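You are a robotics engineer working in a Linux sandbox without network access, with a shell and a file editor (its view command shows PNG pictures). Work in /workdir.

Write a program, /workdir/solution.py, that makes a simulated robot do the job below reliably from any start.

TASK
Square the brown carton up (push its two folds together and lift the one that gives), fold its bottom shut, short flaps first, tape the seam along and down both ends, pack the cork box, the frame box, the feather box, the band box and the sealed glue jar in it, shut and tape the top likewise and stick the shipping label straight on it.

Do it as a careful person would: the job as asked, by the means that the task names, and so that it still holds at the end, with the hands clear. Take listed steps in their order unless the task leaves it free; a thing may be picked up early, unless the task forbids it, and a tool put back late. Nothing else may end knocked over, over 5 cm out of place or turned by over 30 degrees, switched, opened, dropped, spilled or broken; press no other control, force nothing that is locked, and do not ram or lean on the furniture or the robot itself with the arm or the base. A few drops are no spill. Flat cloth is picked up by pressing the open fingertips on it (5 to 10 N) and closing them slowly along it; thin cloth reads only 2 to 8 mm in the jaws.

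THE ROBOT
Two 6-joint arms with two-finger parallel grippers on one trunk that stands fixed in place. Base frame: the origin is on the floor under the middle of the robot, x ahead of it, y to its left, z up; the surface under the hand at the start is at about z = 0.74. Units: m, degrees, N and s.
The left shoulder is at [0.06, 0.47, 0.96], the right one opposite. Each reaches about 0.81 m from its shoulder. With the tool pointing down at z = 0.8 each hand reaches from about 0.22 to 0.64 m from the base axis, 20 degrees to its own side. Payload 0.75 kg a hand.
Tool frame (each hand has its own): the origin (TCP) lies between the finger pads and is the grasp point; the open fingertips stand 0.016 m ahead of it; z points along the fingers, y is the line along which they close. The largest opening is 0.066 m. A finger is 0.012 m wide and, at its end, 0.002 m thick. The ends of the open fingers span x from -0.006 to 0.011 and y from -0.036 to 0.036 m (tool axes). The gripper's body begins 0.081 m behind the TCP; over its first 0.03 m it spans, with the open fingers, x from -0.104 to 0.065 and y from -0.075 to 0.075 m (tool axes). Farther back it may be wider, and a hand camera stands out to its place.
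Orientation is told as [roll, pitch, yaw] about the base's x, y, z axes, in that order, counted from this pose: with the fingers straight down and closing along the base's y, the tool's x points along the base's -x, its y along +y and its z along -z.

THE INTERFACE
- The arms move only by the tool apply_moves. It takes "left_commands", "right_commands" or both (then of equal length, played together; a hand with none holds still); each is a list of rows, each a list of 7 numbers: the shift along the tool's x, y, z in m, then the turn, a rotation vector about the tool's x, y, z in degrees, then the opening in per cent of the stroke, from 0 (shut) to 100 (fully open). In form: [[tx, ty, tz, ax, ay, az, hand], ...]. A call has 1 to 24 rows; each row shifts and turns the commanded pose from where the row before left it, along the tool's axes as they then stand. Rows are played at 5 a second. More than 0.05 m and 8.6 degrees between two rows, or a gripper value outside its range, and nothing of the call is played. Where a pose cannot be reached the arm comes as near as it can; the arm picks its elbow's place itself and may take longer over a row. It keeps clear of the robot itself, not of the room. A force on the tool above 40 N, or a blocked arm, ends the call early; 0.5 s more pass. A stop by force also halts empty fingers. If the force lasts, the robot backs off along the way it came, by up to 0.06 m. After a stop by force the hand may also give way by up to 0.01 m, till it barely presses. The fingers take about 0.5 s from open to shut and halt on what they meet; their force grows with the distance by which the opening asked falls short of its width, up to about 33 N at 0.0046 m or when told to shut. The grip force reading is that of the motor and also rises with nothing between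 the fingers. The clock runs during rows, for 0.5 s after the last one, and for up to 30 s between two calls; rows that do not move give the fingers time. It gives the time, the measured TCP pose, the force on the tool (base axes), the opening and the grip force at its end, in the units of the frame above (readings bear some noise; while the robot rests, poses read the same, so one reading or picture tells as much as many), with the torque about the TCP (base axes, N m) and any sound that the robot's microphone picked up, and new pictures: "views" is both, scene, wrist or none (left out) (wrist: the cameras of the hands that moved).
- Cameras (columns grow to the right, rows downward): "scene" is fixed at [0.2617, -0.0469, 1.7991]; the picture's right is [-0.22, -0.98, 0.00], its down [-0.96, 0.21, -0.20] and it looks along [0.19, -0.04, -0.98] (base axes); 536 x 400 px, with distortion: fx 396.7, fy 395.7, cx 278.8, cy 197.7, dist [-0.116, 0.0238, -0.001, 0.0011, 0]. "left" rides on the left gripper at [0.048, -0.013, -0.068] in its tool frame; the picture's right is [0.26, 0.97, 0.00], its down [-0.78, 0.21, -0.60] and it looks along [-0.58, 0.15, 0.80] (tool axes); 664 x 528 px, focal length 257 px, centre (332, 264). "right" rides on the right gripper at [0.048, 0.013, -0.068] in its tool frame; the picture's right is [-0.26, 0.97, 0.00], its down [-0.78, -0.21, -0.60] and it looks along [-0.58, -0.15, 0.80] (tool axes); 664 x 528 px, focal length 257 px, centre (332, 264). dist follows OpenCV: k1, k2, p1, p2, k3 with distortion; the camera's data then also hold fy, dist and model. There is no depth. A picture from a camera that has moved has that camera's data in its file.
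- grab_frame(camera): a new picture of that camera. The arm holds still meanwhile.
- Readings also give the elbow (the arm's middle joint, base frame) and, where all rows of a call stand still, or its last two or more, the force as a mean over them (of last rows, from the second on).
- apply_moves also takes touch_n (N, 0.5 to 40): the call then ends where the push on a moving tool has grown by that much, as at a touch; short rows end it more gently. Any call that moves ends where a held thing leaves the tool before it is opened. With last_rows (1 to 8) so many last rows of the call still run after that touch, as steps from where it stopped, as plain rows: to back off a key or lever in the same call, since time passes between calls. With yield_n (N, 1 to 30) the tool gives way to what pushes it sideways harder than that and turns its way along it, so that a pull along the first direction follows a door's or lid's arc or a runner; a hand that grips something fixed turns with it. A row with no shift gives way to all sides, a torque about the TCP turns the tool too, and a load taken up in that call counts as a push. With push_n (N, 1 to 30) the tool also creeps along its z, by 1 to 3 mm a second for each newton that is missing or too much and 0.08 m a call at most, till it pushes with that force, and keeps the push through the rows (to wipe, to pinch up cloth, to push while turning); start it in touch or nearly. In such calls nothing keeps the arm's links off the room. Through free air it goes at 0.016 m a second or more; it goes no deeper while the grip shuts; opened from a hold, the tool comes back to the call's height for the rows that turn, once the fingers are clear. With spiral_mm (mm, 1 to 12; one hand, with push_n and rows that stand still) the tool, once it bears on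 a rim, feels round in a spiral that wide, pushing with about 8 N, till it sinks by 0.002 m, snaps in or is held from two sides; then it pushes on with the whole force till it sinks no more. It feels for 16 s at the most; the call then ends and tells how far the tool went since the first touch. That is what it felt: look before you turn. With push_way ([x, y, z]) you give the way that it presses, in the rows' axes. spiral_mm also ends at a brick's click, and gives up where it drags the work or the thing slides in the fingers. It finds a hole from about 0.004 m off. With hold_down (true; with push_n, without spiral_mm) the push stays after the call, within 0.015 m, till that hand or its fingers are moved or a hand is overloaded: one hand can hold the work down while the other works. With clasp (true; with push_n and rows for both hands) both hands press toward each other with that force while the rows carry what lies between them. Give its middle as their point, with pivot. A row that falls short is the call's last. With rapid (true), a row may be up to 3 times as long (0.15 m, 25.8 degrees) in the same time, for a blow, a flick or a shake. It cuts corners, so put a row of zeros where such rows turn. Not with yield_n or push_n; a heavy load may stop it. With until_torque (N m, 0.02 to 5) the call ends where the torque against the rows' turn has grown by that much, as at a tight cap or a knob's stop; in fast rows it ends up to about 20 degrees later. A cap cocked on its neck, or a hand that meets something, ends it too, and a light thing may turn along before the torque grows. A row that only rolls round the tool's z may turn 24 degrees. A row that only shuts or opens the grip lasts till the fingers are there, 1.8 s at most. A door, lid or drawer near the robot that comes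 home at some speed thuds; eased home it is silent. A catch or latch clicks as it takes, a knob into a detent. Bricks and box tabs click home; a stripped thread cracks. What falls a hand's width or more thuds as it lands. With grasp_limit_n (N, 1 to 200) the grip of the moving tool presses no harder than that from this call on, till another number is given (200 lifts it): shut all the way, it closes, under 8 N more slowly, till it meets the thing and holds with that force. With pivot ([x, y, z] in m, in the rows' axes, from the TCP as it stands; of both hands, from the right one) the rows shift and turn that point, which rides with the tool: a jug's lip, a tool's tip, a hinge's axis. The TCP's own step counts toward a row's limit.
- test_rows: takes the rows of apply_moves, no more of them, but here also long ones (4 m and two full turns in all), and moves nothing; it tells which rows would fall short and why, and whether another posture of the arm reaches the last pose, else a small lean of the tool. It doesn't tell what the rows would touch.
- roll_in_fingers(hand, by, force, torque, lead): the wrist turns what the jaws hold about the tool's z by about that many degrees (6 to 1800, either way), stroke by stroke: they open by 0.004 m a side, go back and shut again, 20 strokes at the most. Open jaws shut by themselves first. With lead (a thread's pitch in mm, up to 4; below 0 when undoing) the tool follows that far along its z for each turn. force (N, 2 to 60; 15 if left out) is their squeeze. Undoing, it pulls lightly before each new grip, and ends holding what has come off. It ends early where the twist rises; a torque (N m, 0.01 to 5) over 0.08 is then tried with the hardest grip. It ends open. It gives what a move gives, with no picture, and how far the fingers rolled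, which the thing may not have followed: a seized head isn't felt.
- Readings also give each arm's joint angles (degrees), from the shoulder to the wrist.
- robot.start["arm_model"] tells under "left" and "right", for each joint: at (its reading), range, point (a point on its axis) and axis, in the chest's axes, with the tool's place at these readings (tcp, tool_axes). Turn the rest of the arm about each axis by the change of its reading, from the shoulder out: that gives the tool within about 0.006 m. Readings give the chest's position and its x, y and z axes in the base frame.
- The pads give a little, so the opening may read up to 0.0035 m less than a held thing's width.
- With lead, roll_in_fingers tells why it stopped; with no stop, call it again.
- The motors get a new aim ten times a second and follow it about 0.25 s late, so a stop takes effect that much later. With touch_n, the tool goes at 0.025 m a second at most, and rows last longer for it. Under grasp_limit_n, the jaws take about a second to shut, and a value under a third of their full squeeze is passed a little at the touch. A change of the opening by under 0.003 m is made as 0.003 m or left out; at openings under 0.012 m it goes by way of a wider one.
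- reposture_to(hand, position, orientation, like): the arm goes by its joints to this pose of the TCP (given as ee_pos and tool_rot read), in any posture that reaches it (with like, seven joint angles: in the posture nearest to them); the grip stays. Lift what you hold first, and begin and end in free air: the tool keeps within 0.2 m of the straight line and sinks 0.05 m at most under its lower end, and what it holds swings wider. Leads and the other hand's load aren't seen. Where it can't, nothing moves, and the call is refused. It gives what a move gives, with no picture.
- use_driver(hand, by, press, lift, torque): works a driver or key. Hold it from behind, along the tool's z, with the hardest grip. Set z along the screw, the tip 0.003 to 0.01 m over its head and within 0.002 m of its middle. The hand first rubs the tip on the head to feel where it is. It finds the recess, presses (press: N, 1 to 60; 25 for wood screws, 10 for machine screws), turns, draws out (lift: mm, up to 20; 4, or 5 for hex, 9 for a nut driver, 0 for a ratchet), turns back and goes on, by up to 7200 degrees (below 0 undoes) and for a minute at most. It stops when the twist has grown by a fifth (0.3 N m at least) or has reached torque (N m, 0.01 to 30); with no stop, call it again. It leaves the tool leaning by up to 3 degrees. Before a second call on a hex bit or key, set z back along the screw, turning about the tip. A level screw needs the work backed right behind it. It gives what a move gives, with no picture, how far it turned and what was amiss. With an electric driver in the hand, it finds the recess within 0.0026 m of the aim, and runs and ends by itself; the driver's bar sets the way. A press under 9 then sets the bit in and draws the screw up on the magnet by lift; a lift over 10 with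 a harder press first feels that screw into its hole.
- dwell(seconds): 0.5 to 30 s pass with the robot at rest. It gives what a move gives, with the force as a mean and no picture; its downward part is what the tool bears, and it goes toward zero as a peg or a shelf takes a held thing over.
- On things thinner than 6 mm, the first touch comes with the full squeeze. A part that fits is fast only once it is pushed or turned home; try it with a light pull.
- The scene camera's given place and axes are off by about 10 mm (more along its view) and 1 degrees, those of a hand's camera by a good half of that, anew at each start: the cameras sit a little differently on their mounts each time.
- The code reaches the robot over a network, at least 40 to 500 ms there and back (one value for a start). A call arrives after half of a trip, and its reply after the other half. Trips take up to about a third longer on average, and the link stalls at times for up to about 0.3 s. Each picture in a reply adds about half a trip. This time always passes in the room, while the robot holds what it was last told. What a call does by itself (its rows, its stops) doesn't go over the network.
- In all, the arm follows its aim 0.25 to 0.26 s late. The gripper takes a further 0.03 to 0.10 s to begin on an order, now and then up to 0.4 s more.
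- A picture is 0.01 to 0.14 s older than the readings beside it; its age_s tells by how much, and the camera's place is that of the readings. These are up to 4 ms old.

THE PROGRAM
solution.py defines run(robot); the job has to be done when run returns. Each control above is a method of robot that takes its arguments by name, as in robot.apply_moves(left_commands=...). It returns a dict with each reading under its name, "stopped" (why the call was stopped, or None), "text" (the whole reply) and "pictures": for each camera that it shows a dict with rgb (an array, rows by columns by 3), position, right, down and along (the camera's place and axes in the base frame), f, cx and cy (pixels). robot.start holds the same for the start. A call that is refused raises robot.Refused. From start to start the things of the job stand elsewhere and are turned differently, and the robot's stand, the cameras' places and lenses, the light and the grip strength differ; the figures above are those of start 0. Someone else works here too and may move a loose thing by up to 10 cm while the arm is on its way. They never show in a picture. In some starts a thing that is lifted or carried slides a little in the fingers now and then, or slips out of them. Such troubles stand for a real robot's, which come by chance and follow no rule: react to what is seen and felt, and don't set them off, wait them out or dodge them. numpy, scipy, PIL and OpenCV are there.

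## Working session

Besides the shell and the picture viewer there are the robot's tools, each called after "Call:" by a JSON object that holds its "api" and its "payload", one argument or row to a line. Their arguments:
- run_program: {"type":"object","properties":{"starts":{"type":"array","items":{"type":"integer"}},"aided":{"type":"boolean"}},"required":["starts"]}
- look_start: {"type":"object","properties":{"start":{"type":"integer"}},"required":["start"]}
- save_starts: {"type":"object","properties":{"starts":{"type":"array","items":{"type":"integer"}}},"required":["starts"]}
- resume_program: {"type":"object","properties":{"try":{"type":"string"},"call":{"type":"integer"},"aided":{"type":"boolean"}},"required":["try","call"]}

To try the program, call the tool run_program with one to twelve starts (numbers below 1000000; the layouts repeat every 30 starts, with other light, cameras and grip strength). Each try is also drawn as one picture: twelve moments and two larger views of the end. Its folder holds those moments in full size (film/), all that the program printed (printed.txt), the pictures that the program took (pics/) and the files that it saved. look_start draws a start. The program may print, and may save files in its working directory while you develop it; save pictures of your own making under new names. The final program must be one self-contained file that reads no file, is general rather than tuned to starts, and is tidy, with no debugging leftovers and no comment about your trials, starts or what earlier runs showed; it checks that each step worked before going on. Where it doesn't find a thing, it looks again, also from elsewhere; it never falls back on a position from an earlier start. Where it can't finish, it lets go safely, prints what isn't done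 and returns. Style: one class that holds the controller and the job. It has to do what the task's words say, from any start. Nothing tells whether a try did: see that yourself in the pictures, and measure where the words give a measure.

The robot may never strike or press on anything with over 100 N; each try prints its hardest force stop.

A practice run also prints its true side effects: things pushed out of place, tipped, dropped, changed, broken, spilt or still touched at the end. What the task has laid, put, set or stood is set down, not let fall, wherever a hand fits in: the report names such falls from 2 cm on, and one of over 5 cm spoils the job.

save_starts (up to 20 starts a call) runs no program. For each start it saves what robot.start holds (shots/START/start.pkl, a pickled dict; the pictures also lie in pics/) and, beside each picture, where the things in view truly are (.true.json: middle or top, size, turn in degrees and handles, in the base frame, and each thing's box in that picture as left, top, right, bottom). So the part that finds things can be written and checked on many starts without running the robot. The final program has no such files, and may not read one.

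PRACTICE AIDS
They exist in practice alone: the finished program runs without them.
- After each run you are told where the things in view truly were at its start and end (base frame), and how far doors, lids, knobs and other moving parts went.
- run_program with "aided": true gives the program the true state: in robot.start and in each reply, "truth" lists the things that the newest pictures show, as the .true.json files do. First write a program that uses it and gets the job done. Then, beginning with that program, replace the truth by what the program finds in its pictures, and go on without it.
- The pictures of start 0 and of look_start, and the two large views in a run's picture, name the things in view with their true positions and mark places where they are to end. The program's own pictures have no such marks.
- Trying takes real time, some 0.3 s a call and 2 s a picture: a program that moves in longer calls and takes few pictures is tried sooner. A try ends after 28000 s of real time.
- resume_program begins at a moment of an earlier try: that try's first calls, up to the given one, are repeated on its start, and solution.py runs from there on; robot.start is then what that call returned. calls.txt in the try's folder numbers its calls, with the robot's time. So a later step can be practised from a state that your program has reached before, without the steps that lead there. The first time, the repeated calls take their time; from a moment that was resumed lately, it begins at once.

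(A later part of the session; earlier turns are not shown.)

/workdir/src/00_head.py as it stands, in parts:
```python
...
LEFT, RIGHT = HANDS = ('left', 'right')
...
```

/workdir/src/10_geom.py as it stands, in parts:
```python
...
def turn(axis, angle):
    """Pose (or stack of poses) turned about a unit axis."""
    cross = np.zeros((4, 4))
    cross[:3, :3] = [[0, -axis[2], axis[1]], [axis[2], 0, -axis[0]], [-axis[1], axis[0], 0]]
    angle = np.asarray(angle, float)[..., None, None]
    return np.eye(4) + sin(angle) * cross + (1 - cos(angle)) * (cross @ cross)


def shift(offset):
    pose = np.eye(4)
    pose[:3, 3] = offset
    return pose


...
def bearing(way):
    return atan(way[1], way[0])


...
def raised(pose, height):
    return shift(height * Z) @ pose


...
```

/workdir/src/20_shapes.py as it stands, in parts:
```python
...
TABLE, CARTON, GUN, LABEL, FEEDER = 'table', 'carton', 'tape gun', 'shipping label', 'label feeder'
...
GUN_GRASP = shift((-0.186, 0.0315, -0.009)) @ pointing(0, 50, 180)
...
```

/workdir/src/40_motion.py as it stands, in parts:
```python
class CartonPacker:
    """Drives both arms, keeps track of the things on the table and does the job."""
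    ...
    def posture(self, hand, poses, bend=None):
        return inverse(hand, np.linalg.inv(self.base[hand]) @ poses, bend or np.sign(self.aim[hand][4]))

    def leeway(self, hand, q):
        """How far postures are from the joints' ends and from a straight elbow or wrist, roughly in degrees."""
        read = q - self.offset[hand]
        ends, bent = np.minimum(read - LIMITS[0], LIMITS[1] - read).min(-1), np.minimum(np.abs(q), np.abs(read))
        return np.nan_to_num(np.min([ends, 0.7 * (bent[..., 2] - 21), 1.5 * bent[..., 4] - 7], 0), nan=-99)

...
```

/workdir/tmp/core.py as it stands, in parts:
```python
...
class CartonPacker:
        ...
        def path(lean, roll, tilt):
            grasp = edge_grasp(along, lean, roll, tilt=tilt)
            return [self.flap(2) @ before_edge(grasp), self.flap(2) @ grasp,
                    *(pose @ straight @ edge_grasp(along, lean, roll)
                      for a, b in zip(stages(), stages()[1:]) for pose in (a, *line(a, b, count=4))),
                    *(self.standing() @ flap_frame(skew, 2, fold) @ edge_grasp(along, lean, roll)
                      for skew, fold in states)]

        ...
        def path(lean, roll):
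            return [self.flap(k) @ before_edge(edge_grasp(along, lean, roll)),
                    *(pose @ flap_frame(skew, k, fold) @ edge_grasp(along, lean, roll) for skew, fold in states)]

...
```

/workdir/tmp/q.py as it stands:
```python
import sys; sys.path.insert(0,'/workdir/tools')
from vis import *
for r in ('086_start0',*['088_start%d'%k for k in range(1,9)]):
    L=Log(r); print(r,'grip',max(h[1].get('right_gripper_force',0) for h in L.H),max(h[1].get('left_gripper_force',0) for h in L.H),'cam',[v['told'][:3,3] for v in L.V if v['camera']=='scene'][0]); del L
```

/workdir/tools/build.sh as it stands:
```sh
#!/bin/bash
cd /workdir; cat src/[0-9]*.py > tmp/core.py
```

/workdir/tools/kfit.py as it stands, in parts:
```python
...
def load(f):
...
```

```bash
cd /workdir && cat src/72_stand.py src/78_label.py; ls runs | tail -30 | tr '\n' ' '; cat tools/q.py tools/vis.py tools/ed.py tools/sum.sh
```

```text
    # ------------------------------------------------------------------ handling the open carton

    def flap(self, k, fold=None):
        """The frame of one of the flaps at the end that is being worked on."""
        return self.place[CARTON] @ flap_frame(self.bends[0], k, self.bends[1 + k] if fold is None else fold)

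    def standing(self, spot=WORK_SPOT, yaw=WORK_YAW):
        """The carton's pose when it stands at a spot, on its lower flaps' edges or on its shut bottom."""
        return shift((*spot, self.table + (FACE if self.bends[5] > 45 else LONG_HINGE + FLAP))) @ turn(Z, yaw)

    def upright(self):
        return self.place[CARTON][2, 2] > 0.5

    def take_flap(self, hand, grasp, spread):
        """Shuts a hand on its long flap."""
        k = LONG_FLAP[hand]
        for _ in range(4):
            self.move(hand, self.flap(k) @ before_edge(grasp), 0.045)
            if self.see(CARTON, ('scene', hand), spread) < 0.02:
                self.go(hand, self.flap(k) @ grasp, 0.01)
                self.trim(hand)
                self.grip(hand, 0)
                if self.clamped(hand):
                    return
                self.leave_flap(hand)
        raise RuntimeError(f'the {hand} hand does not get hold of the flap')

    def leave_flap(self, hand):
        self.held.pop(hand, None)
        self.grip(hand, 0.045)
        self.go_by(hand, 0.05 * self.flap(LONG_FLAP[hand])[:3, 2], 0.015)

    def stand_up(self, along, states):
        """The right hand takes the carton by its flap and holds it upright over the work spot.

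        Gives the grasp, one with which the hand can follow the flap through states.
        """
        def stages():
            lying = self.place[CARTON]
            middle = self.standing()[:3, 3] + (0.02, -0.03, 0.07)
            return raised(lying, 0.06), axes(Z, np.cross(Z, lying[:3, 0]), middle), raised(self.standing(), 0.06)

        def path(lean, roll, tilt):
            grasp = edge_grasp(along, lean, roll, tilt=tilt)
            return [self.flap(2) @ before_edge(grasp), self.flap(2) @ grasp,
                    *(pose @ straight @ edge_grasp(along, lean, roll)
                      for a, b in zip(stages(), stages()[1:]) for pose in (a, *line(a, b, count=4))),
                    *(self.standing() @ flap_frame(skew, 2, fold) @ edge_grasp(along, lean, roll)
                      for skew, fold in states)]

        straight = flap_frame(self.bends[0], 2, self.bends[3])
        lean, roll, tilt = self.best(RIGHT, itertools.product(range(-40, 41, 10), (0, 180), (0, 8, 16, 22)), path,
                                     lambda lean, roll, tilt: 0.1 * abs(lean) + 0.15 * tilt,
                                     opening=0.045, skip=[CARTON])
        self.take_flap(RIGHT, edge_grasp(along, lean, roll, tilt=tilt), LYING)
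        grasp = edge_grasp(along, lean, roll)
        lifted, upright, over = stages()
        self.held[RIGHT] = CARTON, np.linalg.inv(straight @ grasp)
        self.go(RIGHT, self.holding_at(RIGHT, lifted), 0.01, 3)
        self.go(RIGHT, self.holding_at(RIGHT, upright), 0.012, 4)
        self.move(RIGHT, self.holding_at(RIGHT, over))
        self.go(RIGHT, self.holding_at(RIGHT, raised(over, -0.045)), 0.01)
        self.trim(RIGHT)
        self.place[CARTON] = self.pose_of(CARTON)
        del self.held[RIGHT]
        if not self.clamped(RIGHT):
            raise RuntimeError('the carton slipped out of the fingers')
        return grasp

    def work_flaps(self, pose, grasps, states):
        """Leads the long flaps through states, each the angle between the walls and the flaps' fold."""
        self.play({hand: [pose @ flap_frame(skew, LONG_FLAP[hand], fold) @ grasp for skew, fold in states]
                   for hand, grasp in grasps.items()})

    def flap_grasp(self, hand, along, pose, states):
        """The grasp with which a hand can follow its long flap through states."""
        def path(lean, roll):
            return [self.flap(k) @ before_edge(edge_grasp(along, lean, roll)),
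                    *(pose @ flap_frame(skew, k, fold) @ edge_grasp(along, lean, roll) for skew, fold in states)]

        k = LONG_FLAP[hand]
        return edge_grasp(along, *self.best(hand, itertools.product((20, 30, 40, 50, 60), (0, 180)), path,
                                            lambda lean, roll: 0.05 * lean, opening=0.045, skip=[CARTON]))

    def spread_flaps(self, pose, grasps, fold):
        """Both hands bend the long flaps outward, out of the way; then the left one lets go."""
        self.work_flaps(pose, grasps, np.linspace((90, 0), (90, fold), 14))
        self.wait(5)
        self.trace('spread')
        self.work_flaps(pose, grasps, np.linspace((90, fold), (90, fold / 2), 8))
        self.place[CARTON], self.bends[[0, 1, 3]] = pose, (90, fold / 2, fold / 2)
        self.leave_flap(LEFT)

    def set_down(self, pose, grasp):
        """The right hand draws the carton by its near flap to a pose, just clear of the table, and lets go."""
        grip = flap_frame(self.bends[0], 2, self.bends[3]) @ grasp
        self.play({RIGHT: [raised(stage @ grip, 0.008) for stage in line(self.place[CARTON], pose, 0.008, 3)]})
        self.go(RIGHT, pose @ grip, 0.003)
        self.place[CARTON] = pose
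        self.leave_flap(RIGHT)
        self.see(CARTON, ('scene', RIGHT), STANDING)

    def square_walls(self):
        """Stands the carton bottom up and folds its corners the other way, so far that they spring back square."""
        pose, peak = raised(self.standing(), 0.015), 152
        states = [(self.bends[0], 0), (peak, 0), (90, 0), (90, -15), (90, -30)]
        grasps = {RIGHT: self.stand_up(0.075, states)}
        for _ in range(4):
            grasps[LEFT] = self.flap_grasp(LEFT, 0.075, pose, states)
            self.take_flap(LEFT, grasps[LEFT], HANGING)
            self.work_flaps(pose, grasps, np.linspace((self.bends[0], 0), (peak, 0), 24))
            self.wait(10)
            self.trace('peak')
            self.work_flaps(pose, grasps, np.linspace((peak, 0), (90, 0), 18))
            self.spread_flaps(pose, grasps, -30)
            self.see(CARTON, spread=HANGING)
            miss = 90 - self.bends[0]
            if abs(miss) < 4:
                break
            peak = np.clip(peak + 1.6 * miss, 20, 172) if miss * (peak - 90) > 0 else 90 + 15 * np.sign(miss)
        self.set_down(self.standing(), grasps[RIGHT])
        if abs(self.bends[0] - 90) > 7:
            raise RuntimeError('the carton does not stay square')

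    def shift_carton(self, spot=WORK_SPOT, yaw=WORK_YAW, within=0.02):
        """Draws the standing carton to a place by its near flap, unless it is there."""
        target = self.standing(spot, yaw)
        for _ in range(4):
            step = between(self.place[CARTON], target)
            if norm(step[:3]) < within and norm(step[3:]) < 300 * within:
                return
            self.park(LEFT)
            if not self.upright():
                self.set_down(target, self.stand_up(0, []))
                continue
            local = flap_frame(self.bends[0], 2, self.bends[3])
            grasp = edge_grasp(0, *self.best(
                RIGHT, itertools.product((0, 20, 40, -20), (0, 180)),
                lambda *hold: [pose @ local @ edge_grasp(0, *hold, depth) for pose, depth in
                               ((self.place[CARTON], -0.02), (self.place[CARTON], 0.04), (target, 0.04))],
                lambda lean, roll: 0.1 * abs(lean - 20), opening=0.045, skip=[CARTON]), 0.04)
            self.take_flap(RIGHT, grasp, STANDING)
            self.set_down(target, grasp)
        raise RuntimeError('the carton does not come to its place')

    # ------------------------------------------------------------------ labelling

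    def label_spot(self):
        """Where the label belongs: on the far flap, along the seam."""
        return self.place[CARTON] @ shift((0, -0.03, FACE)) @ turn(Z, 180)

    def plan_label(self):
        """The margin with which the left hand can take the label and lay it, and how it best holds it."""
        holds = list(itertools.product((0, -15, 15, -30, 30, -45, -60), (1, -1)))
        paths = [[*(self.place[LABEL] @ shift(offset) @ label_grasp(*hold) for offset in PEELING),
                  *(self.label_spot() @ shift(offset) @ label_grasp(*hold) for offset in LAYING)] for hold in holds]
        costs = 0.12 * np.abs(holds).sum(1)
        plans = {bend: self.choose(LEFT, paths, costs, 0.033, (LABEL, FEEDER, RIGHT), bend, 10) for bend in (1, -1)}
        bend = max(plans, key=lambda bend: plans[bend][1] - costs[plans[bend][0]])
        return plans[bend][1], label_grasp(*holds[plans[bend][0]]), bend

    def pull_carton(self, length):
        """The right hand hooks over the shut carton's far edge and draws it nearer."""
        def hook(inward, height):
            return self.place[CARTON] @ tip_at((0, inward - WIDTH / 2 - 0.01, FACE + height), pointing(-90, 90))

        self.move(RIGHT, hook(-0.012, 0.03), STROKE)
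        for place in ((-0.012, -0.022), (length, -0.022), (length - 0.012, -0.02), (length - 0.012, 0.06)):
            self.go(RIGHT, hook(*place), 0.006)
        self.place[CARTON] = self.place[CARTON] @ shift(length * Y)
        self.see(CARTON, ('scene', RIGHT))

    def take_label(self):
        """Peels the label off its feeder by the end that stands out."""
        for _ in range(6):
            margin, grasp, bend = self.plan_label()
            if margin < 4 and self.place[CARTON][0, 3] > self.edges[0] + 0.06:
                self.pull_carton(0.03)
                continue
            self.park(RIGHT)
            self.move(LEFT, self.place[LABEL] @ shift((-0.03, 0, 0.04)) @ grasp, 0.033, bend)
            if self.see(LABEL, ('scene', LEFT)) < 0.01:
                break
        start, *way = (self.place[LABEL] @ shift(offset) @ grasp for offset in PEELING)
        self.go(LEFT, shift(-0.028 * self.place[LABEL][:3, 0]) @ start, 0.01)
        self.trim(LEFT)
        self.go(LEFT, start, 0.004)
        self.grip(LEFT, 0)
        self.trace('shut', LABEL)
        self.held[LEFT] = LABEL, np.linalg.inv(grasp)
        for pose in way:
            self.go(LEFT, pose, 0.005)

    def over_label(self, along, height, slope, roll):
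        return self.label_spot() @ tip_at((along, 0, height + 0.003), pointing(180, slope, roll))

    def rubbing_hold(self, places, skip):
        """The slope and roll with which the right hand reaches places over the label."""
        return self.best(RIGHT, itertools.product((52, 58, 64, 70, 76), (0, 180)),
                         lambda *hold: [self.over_label(*place, *hold) for place in places],
                         lambda slope, roll: max(slope - 64, 0), opening=0.058, skip=[skip])

    def lay_label(self):
        """Lays the label on the top, far end first, and presses it on before the left hand lets go."""
        self.see(CARTON, ('scene',))
        if not self.holds(LABEL):
            self.take_label()
        for _ in range(4):
            hold = self.rubbing_hold(((0.09, 0.08), (0.015, 0)), LEFT)
            self.move(LEFT, self.holding_at(LEFT, self.label_spot() @ shift(LAYING[0])), bend=None)
            self.move(RIGHT, self.over_label(0.09, 0.08, *hold), 0.058)
            if self.see(CARTON, ('scene', RIGHT)) < 0.01:
                break
        self.trim(LEFT)
        if not self.check_grip(LEFT, 'scene', RIGHT):
            del self.held[LEFT]
            raise RuntimeError('the label is not in the fingers')
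        for offset in LAYING:
            self.go(LEFT, self.holding_at(LEFT, self.label_spot() @ shift(offset)), 0.005)
        for along in (0.045, 0.015):
            self.touch(RIGHT, self.over_label(along, 0, *hold), -Z)
            self.press(RIGHT, -10 * Z)
            if along < 0.03:
                self.let_go(LEFT, 0.012)
                self.place[LABEL] = self.label_spot()
                self.go_by(LEFT, -0.03 * self.label_spot()[:3, 0], 0.005)
                self.go_by(LEFT, 0.06 * (Z - self.label_spot()[:3, 0]))
            self.go(RIGHT, self.over_label(along, 0.025, *hold), 0.008, force=0 * Z)
        self.trace('free', LABEL)

    def rub_label(self):
        """The right hand rubs the label down while the left one holds the carton."""
        self.hold_top(0.094, -0.03, (170, 150, 130), slopes=(33, 40))
        hold = self.rubbing_hold(((0.07, 0), (-0.055, 0)), LABEL)
        for opening in (0.058, 0.018):
            self.move(RIGHT, self.over_label(-0.05, 0.025, *hold), opening)
            self.touch(RIGHT, self.over_label(-0.05, 0, *hold), -Z)
            self.press(RIGHT, -11 * Z)
            self.go(RIGHT, self.over_label(0.062, 0, *hold), 0.004, force=6 * self.label_spot()[:3, 0] - 11 * Z)
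            self.trace('rubbed', LABEL)
            self.go(RIGHT, self.over_label(0.05, 0.025, *hold), 0.008, force=0 * Z)
        self.stand_back(*HANDS)
        self.see(CARTON, ('scene',))
        share, pose, _ = self.fit(LABEL, self.look('scene'), raised(self.label_spot(), 0.001), ON_TABLE)
        self.trace('label %.2f %s' % (share, between(self.label_spot(), pose)), LABEL)
        if share < 0.6 or abs(between(self.label_spot(), pose)[5]) > 6:
            raise RuntimeError('the label does not lie straight on the carton')
092_start7 093_start7 094_start7 095_start0 096_start0 096_start13 096_start6 097_start10 097_start11 097_start12 097_start13 097_start14 097_start15 097_start16 097_start31 097_start36 097_start37 097_start38 097_start9 098_start11 099_start1 099_start12 099_start13 099_start14 099_start15 099_start17 099_start18 099_start19 099_start20 099_start38 """q.py run first last hand: joints, aims and notes"""
import sys; sys.path.insert(0,'/workdir/tools')
from vis import *
L=Log(sys.argv[1]); h=dict(l=LEFT,r=RIGHT)[sys.argv[4]]
for n,r,aim,st in L.H:
    if int(sys.argv[2])<=n<=int(sys.argv[3]) and h+'_ee_pos' in r:
        print(n,'/'.join(s for s in st if s not in('call','send','play','run','attempt'))[-28:],np.int32(np.array(r[h+'_ee_pos'])*1e3),np.int32(np.delete(r[h+'_joint angles'],2)),'aim',np.int32(aim[h]),'F',np.int32(r[h+'_ft_force']),*re.findall(r'\(row.*|stopped in row \d+',r['text']))
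import sys,pickle,time,os,glob; sys.path.insert(0,'/workdir/tmp')
from core import *
np.set_printoptions(precision=3,suppress=True,linewidth=200)
def overlay(P,v,names,crop=None,size=400,full=False):
    S=3; im=cv2.resize(v['rgb'],None,fx=S,fy=S,interpolation=cv2.INTER_CUBIC); A=[]
    for n in names:
        parts={c:P.pose_of(n)@b for c,b in P.parts(n).items()}
        for c,b in parts.items():
            if not c: continue
            sm=edge_points(b,.005); scr=np.concatenate([P.obstacles([n]),*(x for k,x in parts.items() if k!=c)])
            if full: q=on_boxes(b,*sm[:2]); px=project(v,q[in_sight(v,q,np.concatenate([scr,b]))])
            else: i,px,nr=outline(v,b,sm,scr)
            A+=list(px)
            for p in px: cv2.circle(im,tuple(np.int32((p+.5)*S)),1,(0,255,255),-1)
    if crop and len(A):
        A=np.array(A); m=(A.min(0)+A.max(0))/2*S; r=np.ptp(A,axis=0).max()/2*S+30; k=size/2/r
        return cv2.warpAffine(cv2.GaussianBlur(im,(0,0),max(.01,.4/k-.3)),np.array([[k,0,size/2-k*m[0]],[0,k,size/2-k*m[1]]]),(size,size))
    return cv2.resize(im,(size,size) if crop else (size,size*4//5),interpolation=cv2.INTER_AREA)
def sheet(ims,cols):
    ims=ims+[0*ims[0]]*(-len(ims)%cols); cv2.imwrite('/workdir/tmp/a.png',np.vstack([np.hstack(ims[i:i+cols]) for i in range(0,len(ims),cols)])[...,::-1])
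class Log:
    """a run's log: views (decoded, situated), fits, history"""
    def __init__(s,run):
        s.d=glob.glob(f'/workdir/runs/{run}')[0]; s.V,s.F,s.H=pickle.load(open(s.d+'/log.pkl','rb'))
    def view(s,i): v=dict(s.V[i]); v['rgb']=cv2.imdecode(v['rgb'],1); return v
    def packer(s,n,k=-1):
        f=[f for f in s.F if f[0]<=n][k]; P=CartonPacker.__new__(CartonPacker); P.__dict__.update(pickle.loads(f[6])); P.reply=[h for h in s.H if h[0]<=n][-1][1]; return P,f
    def show(s,n,crop=True,size=400,full=False,k=-1):
        P,f=s.packer(n,k); P.place[f[1]]=f[5][1]; P.bends=f[5][2]; P.held={h:x for h,x in P.held.items() if x[0]!=f[1]}
        return [overlay(P,s.view(i),[f[1]],crop,size,full) for i in f[2]]
if __name__=='__main__':
    L=Log(sys.argv[1]); S=int(os.environ.get('S',360)); ims=[i for n in sys.argv[2:] for i in L.show(int(n),not os.environ.get('WIDE'),S,bool(os.environ.get('FULL')),int(os.environ.get('K',-1)))]; sheet(ims,min(len(ims),1500//S))
"""rep(file, name, text): replace a def (method or function) by name;  sub(file, old, new)"""
import re,glob
def _files(): return sorted(glob.glob('/workdir/src/[0-9]*.py'))+['/workdir/src/dev.py']*bool(glob.glob('/workdir/src/dev.py'))
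def rep(name,text):
    for f in _files():
        s=open(f).read(); m=re.search(r'^( *)def %s\(.*\n(?:(?:\1 .*)?\n)*'%name,s,re.M)
        if m:
            tail=len(m[0])-len(m[0].rstrip('\n'))
            open(f,'w').write(s[:m.start()]+(text.strip('\n')+'\n'*tail if text else '')+s[m.end():]); return
    raise SystemExit('no def '+name)
def sub(old,new):
    hits=[f for f in _files() for _ in range(open(f).read().count(old))]
    if len(hits)!=1: raise SystemExit(f'{len(hits)} hits for {old[:70]!r}')
    s=open(hits[0]).read(); open(hits[0],'w').write(s.replace(old,new))
#!/bin/bash
# sum.sh [max lines per run] : mishaps of the last run call
cd /workdir; n=$(ls runs | tail -1 | cut -d_ -f1); for d in runs/${N:-$n}_*; do echo "== ${d#runs/} steps $(grep ^STEP $d/printed.txt | sed 's/STEP \([0-9]*\).* call \([0-9]*\).*/\1:\2/' | tr '\n' ' ') $(grep -c '^ALL DONE' $d/printed.txt | sed 's/1/DONE/;s/0/FAILED/')"; sed 's/ *$//' $d/printed.txt | grep -E "^Mishap|MISHAP|^ERR|^While" | sed 's/ play:[0-9]*//;s/ send:[0-9]*//;s/; the commanded pose is now the measured one//' | head -${1:-6} | cut -c1-${2:-210}; done
```

```bash
cd /workdir && N=099 tools/sum.sh 8 230 | head -70; cat src/30_image.py
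```

```text
== 099_start1 steps 0:0 1:60 2:224 3:257 4:300 5:379 6:445 7:490 8:534 9:579 10:626 11:671 12:723 13:881 14:925  DONE
Mishap: the tape does not run all the way.
  808 MISHAP seal:1898 inspect_tape:1883 at 383,-132,795/-40 nz90 err -0,0,-0/-0.3 sq 88(92) rt88 lt90 bt50 ft54 l e-1,3,-4 F-1,7,-0 r e-2,-2,1 F-10,1,-1
== 099_start12 steps 0:0 1:60 2:147 3:181 4:226 5:306 6:371 7:417 8:439 9:484 10:543 11:588 12:640  FAILED
Mishap: the right hand has no room to work.
  702 MISHAP seal:1897 put_gun_back:1784 gun_twist:1759 best:786 at 385,-131,793/-41 nz90 err 0,-1,-0/-0.2 sq 88(92) lt90 ft90 bt90 rt90 r e0,-2,-1 F-0,2,-8
While clearing the right hand: the right hand has no room to work.
While clearing the right hand: the right hand has no room to work.
While clearing the right hand: the right hand has no room to work.
Mishap: the left hand has no room to work.
  705 MISHAP seal:1893 hold_top:1797 best:786 at 385,-131,793/-41 nz90 err 2,-2,-1/0.1 sq 88(92) lt90 ft90 bt90 rt90 r e0,0,0 F1,2,-8
While clearing the right hand: the right hand has no room to work.
== 099_start13 steps 0:0 1:60 2:192 3:224 4:267 5:348 6:414 7:457 8:500 9:546  FAILED
Mishap: the glue jar cannot be taken to the carton.
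  552 MISHAP pack:2043 ? l e1,-2,1 F-10,6,2
Mishap: the glue jar cannot be taken to the carton.
  562 MISHAP pack:2043 at 383,-191,793/-80 nz90 err -3,1,1/-0.1 sq 90(90) lb90 bt-29 l e1,-2,-0 F-1,7,-1 r e-2,1,0 F-8,3,-0
Mishap: the glue jar cannot be taken to the carton.
  588 MISHAP pack:2043 at 383,-191,793/-80 nz90 err -3,1,2/-0.5 sq 90(90) bt-29 ft-27 l e-1,-2,2 F-1,5,0 r e-1,1,1 F-7,2,-1
Mishap: the glue jar cannot be taken to the carton.
  600 MISHAP pack:2043 at 383,-191,793/-80 nz90 err -24,-2,2/-1.2 sq 90(92) rb90 bt-29 l e1,-1,2 F-2,7,1 r e-2,1,0 F-7,1,-1
== 099_start14 steps 0:0 1:60 2:144 3:178 4:264 5:345 6:411 7:457 8:502 9:548 10:595 11:639 12:693  FAILED
Mishap: a pose is out of reach.
  763 MISHAP seal:1897 put_gun_back:1784 put:1189 go:678 at 389,-133,790/-41 nz90 err -1,1,0/0.6 sq 89(92) rt90 bt90 ft90 lt91 r e0,0,0 F2,-0,-0
While clearing the right hand: the right hand has no room to work.
While clearing the right hand: the right hand has no room to work.
While clearing the right hand: the right hand has no room to work.
Mishap: the right hand has no room to work.
  770 MISHAP seal:1894 take_gun:1771 gun_twist:1759 best:786 at 389,-133,790/-41 nz90 err 1,1,0/1.6 sq 89(90) lt91 ft90 bt90 rt90 l e-2,-1,4 F0,-1,26 r e-0,-0,-0 F3,1,-1
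While clearing the right hand: the right hand has no room to work.
== 099_start15 steps 0:0 1:60 2:161 3:194 4:286 5:367 6:432 7:456 8:499 9:545 10:592 11:638 12:690 13:771 14:806  DONE
== 099_start17 steps 0:0 1:60 2:106 3:140 4:184  FAILED
Mishap: a pose is out of reach.
  257 MISHAP seal:1897 put_gun_back:1784 put:1190 trim:698 at 394,-135,864/144 nz-90 err -2,-0,1/0.1 sq 88(91)  r e0,0,0 F3,-0,-0
While clearing the right hand: a pose is out of reach.
While clearing the right hand: a pose is out of reach.
While clearing the right hand: a pose is out of reach.
Mishap: the right hand has no room to work.
  282 MISHAP seal:1894 take_gun:1771 gun_twist:1759 best:786 at 394,-134,864/144 nz-90 err 1,-1,0/0.1 sq 88(87) rb90 bb90 fb90 lb92 l e-1,-1,4 F2,-3,24 r e0,0,0 F-5,-0,1
While clearing the right hand: a pose is out of reach.
== 099_start18 steps 0:0 1:60 2:106 3:139 4:183 5:268 6:353 7:419 8:463 9:508 10:555 11:600 12:652 13:732 14:766  DONE
== 099_start19 steps 0:0 1:60 2:93 3:125 4:169 5:250 6:316 7:339 8:384 9:430 10:517 11:563 12:653 13:733 14:767  DONE
Mishap: the right arm cannot reach.
  482 MISHAP pack:2040 pick:1143 go:678 at 381,-187,794/-80 nz90 err -2,-3,-2/-0.4 sq 88(93) lb90 fb90 bb90 ft-28 bt-29 r e1,-0,-0 F-2,-7,2
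Mishap: the right hand does not get hold of the flap.
  592 MISHAP fold_short_flaps:1701 shift_carton:1598 take_flap:1482 at 378,-191,794/-80 nz90 err -2,-3,-1/-0.2 sq 88(92) bb90 rb90 bt-32 ft-28 r e-2,-1,-0 F-1,0,-5
== 099_start20 steps 0:0 1:60 2:117 3:150 4:193 5:274 6:339 7:383 8:427 9:471 10:520 11:564 12:617 13:697 14:731  DONE
== 099_start38 steps 0:0 1:60 2:139 3:172 4:240 5:334 6:421 7:466 8:509 9:554 10:601 11:646 12:699 13:777 14:814  DONE

def project(view, points):
    """Pixels of points in a view; NaN for those well outside its field."""
    local = (points - view['pose'][:3, 3]) @ view['pose'][:3, :3]
    flat = local[..., :2] / np.where(local[..., 2:] > 0.01, local[..., 2:], np.nan)
    x, y = flat[..., 0], flat[..., 1]
    k1, k2, p1, p2, k3 = view['lens']
    r = np.where(x * x + y * y < 4, x * x + y * y, np.nan)
    gain = 1 + r * (k1 + r * (k2 + r * k3))
    bent = np.stack([x * gain + 2 * p1 * x * y + p2 * (r + 2 * x * x),
                     y * gain + 2 * p2 * x * y + p1 * (r + 2 * y * y)], -1)
    return bent * view['matrix'].diagonal()[:2] + view['matrix'][:2, 2]


def unproject(view, pixels):
    """Points at unit depth, in the camera's axes, for pixels."""
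    flat = cv2.undistortPoints(np.asarray(pixels, float).reshape(-1, 1, 2), view['matrix'], view['lens'])[:, 0]
    return np.c_[flat, np.ones(len(flat))]


def sample(image, pixels):
    """An image's values at a 2-D array of pixels."""
    return cv2.remap(image, np.nan_to_num(pixels).astype(np.float32), None, cv2.INTER_LINEAR,
                     borderMode=cv2.BORDER_REPLICATE)


def hsv(view):
    """A view's hues (with red at 0, not at 360), saturations and values."""
    balanced = cv2.GaussianBlur((view['rgb'] * view['gains']).astype(np.float32), (0, 0), 0.6)
    image = cv2.cvtColor(balanced, cv2.COLOR_RGB2HSV)
    image[..., 0] = (image[..., 0] + 60) % 360 - 60
    return image


def tinted(view, colour):
    """How surely each pixel has a colour, from 0 to 1."""
    if colour not in view:
        image, (low, high) = hsv(view), np.array(COLOURS[colour], np.float32).T
        inside = np.minimum(image - low, high - image) / np.float32([4, 0.04, 0.04])
        view[colour] = np.uint8(255 * np.clip(inside.min(-1) + 0.5, 0, 1))
    return view[colour] / np.float32(255)


def in_sight(view, points, screens):
    """Which points lie in the picture with neither an arm nor one of the boxes `screens` before them."""
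    pixels, eye = project(view, points), view['pose'][:3, 3]
    seen = ((pixels > 3) & (pixels < np.subtract(view['rgb'].shape[1::-1], 4))).all(-1)
    centres, radii = view['arms']
    rays = points[seen] - eye
    along = unit(rays) @ (centres - eye).T
    hidden = (along > 0) & (along < norm(rays)[:, None]) & (norm(centres - eye) ** 2 - along ** 2 < radii ** 2)
    seen[seen] = ~hidden.any(1) & (cast(eye, rays, screens) > 1 - 0.003 / norm(rays))
    return seen


def outline(view, boxes, samples, screens):
    """Those edge points that lie on the boxes' visible outline: indices, pixels and outward normals."""
    index, places, along = samples
    points, eye = on_boxes(boxes, index, places), view['pose'][:3, 3]
    chosen = np.flatnonzero(in_sight(view, points, screens))
    points, ways = points[chosen], unit(boxes[index[chosen], :3, along[chosen]])
    across = unit(np.cross(points - eye, ways)) * 0.0002
    free, free_behind = (np.isinf(cast(eye, points + sign * across - eye, boxes)) for sign in (1, -1))
    pixels = project(view, points)
    normals = unit((project(view, points + 0.0002 * ways) - pixels)[:, ::-1] * (1, -1))
    outward = np.sign(((project(view, points + across) - pixels) * normals).sum(1)) * np.where(free, 1, -1)
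    keep = free != free_behind
    return chosen[keep], pixels[keep], (normals * outward[:, None])[keep]


def nearest_edges(view, colour, pixels, normals, reach):
    """How far along each normal the patch of a colour ends, in pixels, and how clear that end is."""
    steps = np.arange(-reach - 3, reach + 3.1, 0.5)
    track = pixels[:, None] + steps[:, None] * normals[:, None]
    rgb = sample(view['rgb'], track).astype(np.float32)
    member = cv2.blur(sample(tinted(view, colour), track), (3, 1))
    slope = norm(rgb[:, 2:] - rgb[:, :-2])
    contrast = np.minimum(norm(rgb[:, 9:-3] - rgb[:, 3:-9]) / 15, 1)
    clarity = member[:, 3:-9] * (1 - 0.7 * member[:, 9:-3]) * contrast
    best = np.argmax(clarity * np.exp(-0.7 * (steps[6:-6] / reach) ** 2), 1)
    rows, window = np.arange(len(best)), best[:, None] + 6 + np.arange(-4, 5)
    weights = slope[rows[:, None], window - 1] ** 4 + 1e-6
    return (weights * steps[window]).sum(1) / weights.sum(1), clarity[rows, best]


def top_view(views, colour, height, screens):
    """How surely each cell of GRID has a colour at a height, over the views that see it."""
    points = GRID + height * Z
    seen = [np.reshape([in_sight(view, strip, screens) for strip in points.reshape(10, -1, 3)], GRID.shape[:2])
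            for view in views]
    votes = [sample(tinted(view, colour), project(view, points)) for view in views]
    return np.sum(np.multiply(seen, votes), 0) / np.maximum(np.sum(seen, 0), 1)


def footprint(boxes, radius=64):
    """The cells that boxes cover, seen from above, round the origin in the middle."""
    image = np.zeros((2 * radius + 1,) * 2, np.float32)
    for box in boxes:
        cv2.fillConvexPoly(image, cv2.convexHull(np.int32(apply(box, CORNERS)[:, 1::-1] / CELL + radius + 0.5)), 1)
    return image


def feature_tracks(views):
    """Features seen in three or more views: the view, the track and the ray of each sighting."""
    spots, looks, links = [], [], []
    for view in views:
        detector = cv2.SIFT_create(1500, contrastThreshold=0.02, enable_precise_upscale=True)
        keys, look = detector.detectAndCompute(cv2.cvtColor(view['rgb'], cv2.COLOR_RGB2GRAY), None)
        spots.append(unproject(view, [key.pt for key in keys]))
        looks.append(np.sqrt(look / look.sum(1, keepdims=True)))
    first = np.cumsum([0] + [len(s) for s in spots])
    for i, j in itertools.combinations(range(len(views)), 2):
        likeness = looks[i] @ looks[j].T
        match, rows = likeness.argmax(1), np.arange(len(likeness))
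        best = likeness[rows, match]
        mutual = best >= likeness.max(0)[match]
        likeness[rows, match] = 0
        pairs = rows[mutual & (1 - best < 0.56 * (1 - likeness.max(1))) & (norm(spots[i] - spots[j][match]) > 0.01)]
        if len(pairs) >= 15:
            _, fits = cv2.findEssentialMat(spots[i][pairs, :2], spots[j][match[pairs], :2], np.eye(3),
                                           cv2.RANSAC, 0.999, 0.004)
            if fits is not None and fits.sum() >= 15:
                pairs = pairs[fits[:, 0] > 0]
                links.append([first[i] + pairs, first[j] + match[pairs]])
    if len(links) < len(views):
        raise RuntimeError('the cameras see too little to check their places')
    ends = np.hstack(links)
    track = connected_components(sparse.coo_matrix((np.ones(ends.shape[1]), ends), (first[-1],) * 2))[1]
    seen_in = np.repeat(np.arange(len(views)), np.diff(first))
    counts = sparse.coo_matrix((np.ones(len(track)), (track, seen_in))).toarray()
    keep = ((counts.sum(1) >= 3) & (counts.max(1) == 1))[track]
    return seen_in[keep], np.unique(track[keep], return_inverse=True)[1], unit(np.vstack(spots))[keep]


def triangulate(cameras, track, rays, weights):
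    """The tracks' points, and for each sighting its miss (rad) and its distance."""
    gather = sparse.csr_matrix((weights, (track, np.arange(len(track)))))
    eyes, ways = cameras[:, :3, 3], np.einsum('nij,nj->ni', cameras[:, :3, :3], rays)
    across = np.eye(3) - 0.99999 * ways[:, :, None] * ways[:, None]
    pull = gather @ np.einsum('nij,nj->ni', across, eyes + ways)
    points = np.linalg.solve((gather @ across.reshape(-1, 9)).reshape(-1, 3, 3), pull[..., None])[..., 0]
    return points, unit(points[track] - eyes) - ways, norm(points[track] - eyes)
```

```bash
cd /workdir && tools/build.sh; cat > tmp/t1.py <<'E'
import sys; sys.path.insert(0,'/workdir/tools')
from vis import *
for run in sorted(glob.glob('/workdir/runs/09[79]_start*')):
    m=pickle.load(open(run+'/marks.pkl','rb')) if os.path.exists(run+'/marks.pkl') else None
    if not m or 1 not in m: continue
    P=CartonPacker.__new__(CartonPacker); P.__dict__.update(pickle.loads(m[1][2]))
    g=P.place[GUN]
    def tw(a): return shift(GUN_GRASP[:3, 3]) @ turn(Z, a) @ shift(-GUN_GRASP[:3, 3])
    print(run[-12:],np.round(g[:2,3],2),'%.0f'%bearing(g[:3,0]), 'q', np.int32(P.posture(RIGHT,g@GUN_GRASP,1)),np.int32(P.posture(RIGHT,raised(g@GUN_GRASP,.1),1)))
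    for H in (.07,.1):
        print('    ',H,[int(min(P.leeway(RIGHT,P.posture(RIGHT,np.array([raised(g@tw(a)@GUN_GRASP,u) for u in np.linspace(0,H,4)]),1)))) for a in range(-18,19,3)])
E
python3 tmp/t1.py | cut -c1-150
```

```text
/097_start10 [ 0.71 -0.62] 12 q [-28  36 111  90  24  56] [-28  22 111  61  28  88]
     0.07 [9, 13, 17, 20, 23, 27, 30, 33, 32, 32, 31, 30, 30]
     0.1 [9, 13, 17, 20, 23, 27, 30, 33, 32, 32, 31, 30, 30]
/097_start11 [ 0.63 -0.4 ] 17 q [  2  25 139 157  25   8] [  2   3 139 100   9  67]
     0.07 [10, 3, -2, 0, 6, 9, 11, 13, 16, 19, 22, 25, 28]
     0.1 [4, 0, -2, -3, -1, 2, 6, 10, 14, 18, 21, 25, 28]
/097_start13 [ 0.67 -0.5 ] 20 q [-20  29 126 109  26  35] [-20  11 126  72  26  76]
     0.07 [5, 8, 11, 15, 18, 22, 25, 28, 31, 33, 36, 37, 37]
     0.1 [3, 7, 11, 15, 18, 22, 25, 28, 31, 33, 36, 37, 37]
/097_start14 [ 0.65 -0.49] -1 q [   4   28  135 -170   23   -4] [   4    7  135 -125    4  -49]
     0.07 [23, 20, 17, 14, 11, 7, 0, -6, 3, 8, 10, 12, 14]
     0.1 [22, 19, 15, 11, 7, 3, 0, -6, -1, 0, 4, 8, 11]
/097_start16 [ 0.61 -0.58] -11 q [  -5   25  142 -172   27   -2] [  -5    2  142 -143    5  -32]
     0.07 [24, 21, 18, 16, 14, 11, 4, -1, -2, 4, 10, 15, 18]
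     0.1 [22, 18, 15, 11, 7, 4, 1, -1, -2, 3, 6, 10, 14]
/097_start31 [ 0.63 -0.48] 22 q [-21  27 134 113  29  26] [-21   7 134  75  27  69]
     0.07 [14, 16, 19, 22, 25, 29, 32, 35, 37, 40, 41, 40, 40]
     0.1 [10, 14, 18, 22, 26, 29, 32, 35, 37, 40, 41, 40, 40]
/097_start36 [ 0.62 -0.7 ] -2 q [-37  29 129 119  25  29] [-37  11 129  76  22  75]
     0.07 [7, 10, 13, 16, 19, 22, 25, 29, 32, 35, 38, 39, 38]
     0.1 [3, 7, 11, 15, 19, 22, 26, 29, 32, 35, 38, 39, 38]
/097_start37 [ 0.65 -0.41] 15 q [  2  25 136 158  23   9] [  2   5 136  96   8  73]
     0.07 [8, 5, 3, -3, 0, 5, 7, 10, 13, 16, 19, 22, 26]
     0.1 [4, 0, -3, -6, -4, 0, 3, 7, 11, 15, 19, 22, 26]
/097_start38 [ 0.65 -0.64] -0 q [-26  28 129 131  22  25] [-26  10 129  79  16  80]
     0.07 [-7, 0, 5, 8, 11, 14, 18, 21, 25, 28, 31, 34, 37]
     0.1 [-7, -1, 2, 6, 10, 14, 18, 21, 25, 28, 31, 34, 37]
s/097_start9 [ 0.61 -0.51] 10 q [-15  25 143 146  29   9] [-15   2 143  97  16  62]
     0.07 [-2, -1, 4, 10, 14, 16, 19, 21, 24, 27, 30, 33, 36]
     0.1 [-2, -1, 1, 4, 8, 11, 15, 19, 23, 26, 30, 33, 36]
s/099_start1 [ 0.63 -0.49] 22 q [-21  27 135 115  29  25] [-21   7 134  76  26  69]
     0.07 [13, 16, 19, 22, 25, 28, 31, 34, 37, 39, 41, 41, 40]
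     0.1 [9, 13, 17, 21, 25, 28, 31, 34, 37, 39, 41, 41, 40]
/099_start12 [ 0.67 -0.64] 14 q [-36  34 114  86  29  51] [-36  19 114  61  34  79]
     0.07 [18, 22, 25, 28, 31, 34, 35, 34, 34, 33, 33, 32, 31]
     0.1 [18, 22, 25, 28, 31, 34, 35, 34, 34, 33, 33, 32, 31]
/099_start13 [ 0.67 -0.5 ] 20 q [-19  29 127 110  26  35] [-20  11 126  72  26  76]
     0.07 [5, 8, 11, 14, 18, 21, 25, 28, 30, 33, 36, 37, 37]
     0.1 [3, 7, 11, 14, 18, 21, 25, 28, 30, 33, 36, 37, 37]
/099_start14 [ 0.65 -0.49] -1 q [   4   28  135 -170   23   -4] [   4    7  135 -126    4  -49]
     0.07 [23, 20, 17, 14, 12, 7, 0, -6, 3, 8, 10, 12, 14]
     0.1 [22, 19, 15, 11, 7, 3, 0, -6, -1, 0, 4, 8, 12]
/099_start15 [ 0.69 -0.67] 7 q [-33  35 113  93  24  53] [-33  20 113  62  28  86]
     0.07 [7, 11, 15, 18, 22, 25, 28, 31, 33, 33, 32, 31, 31]
     0.1 [7, 11, 15, 18, 21, 25, 28, 31, 33, 33, 32, 31, 31]
/099_start17 [ 0.68 -0.54] -4 q [  -2   30  128 -175   18   -2] [  -2   12  128 -111    1  -67]
     0.07 [18, 15, 12, 9, 6, 1, -7, 2, 4, 6, 8, 12, 15]
     0.1 [19, 15, 11, 7, 3, 0, -7, -4, 0, 3, 7, 11, 15]
/099_start18 [ 0.65 -0.53] 6 q [-13  27 135 148  24  13] [-13   7 135  93  12  71]
     0.07 [4, -2, 0, 6, 8, 10, 12, 15, 18, 21, 25, 28, 31]
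     0.1 [-1, -4, -4, -1, 2, 6, 10, 13, 17, 21, 25, 28, 31]
/099_start19 [ 0.61 -0.5 ] -9 q [  13   24  141 -148   28  -11] [ 13   2 141 -96  14 -65]
     0.07 [33, 30, 27, 24, 21, 18, 16, 13, 8, 1, -4, -10, 7]
     0.1 [33, 30, 27, 24, 20, 16, 12, 8, 4, 1, -4, -10, -1]
/099_start20 [ 0.61 -0.54] 9 q [-21  26 140 136  29  14] [-21   4 140  89  19  66]
     0.07 [0, 5, 11, 16, 18, 21, 23, 26, 29, 32, 35, 38, 41]
     0.1 [0, 4, 7, 11, 14, 18, 22, 26, 29, 32, 35, 38, 41]
/099_start38 [ 0.65 -0.64] -0 q [-26  28 129 132  22  25] [-26  10 128  79  16  80]
     0.07 [-8, 0, 5, 8, 11, 14, 18, 21, 24, 28, 31, 34, 37]
     0.1 [-8, -2, 2, 6, 10, 14, 18, 21, 25, 28, 31, 34, 37]
```

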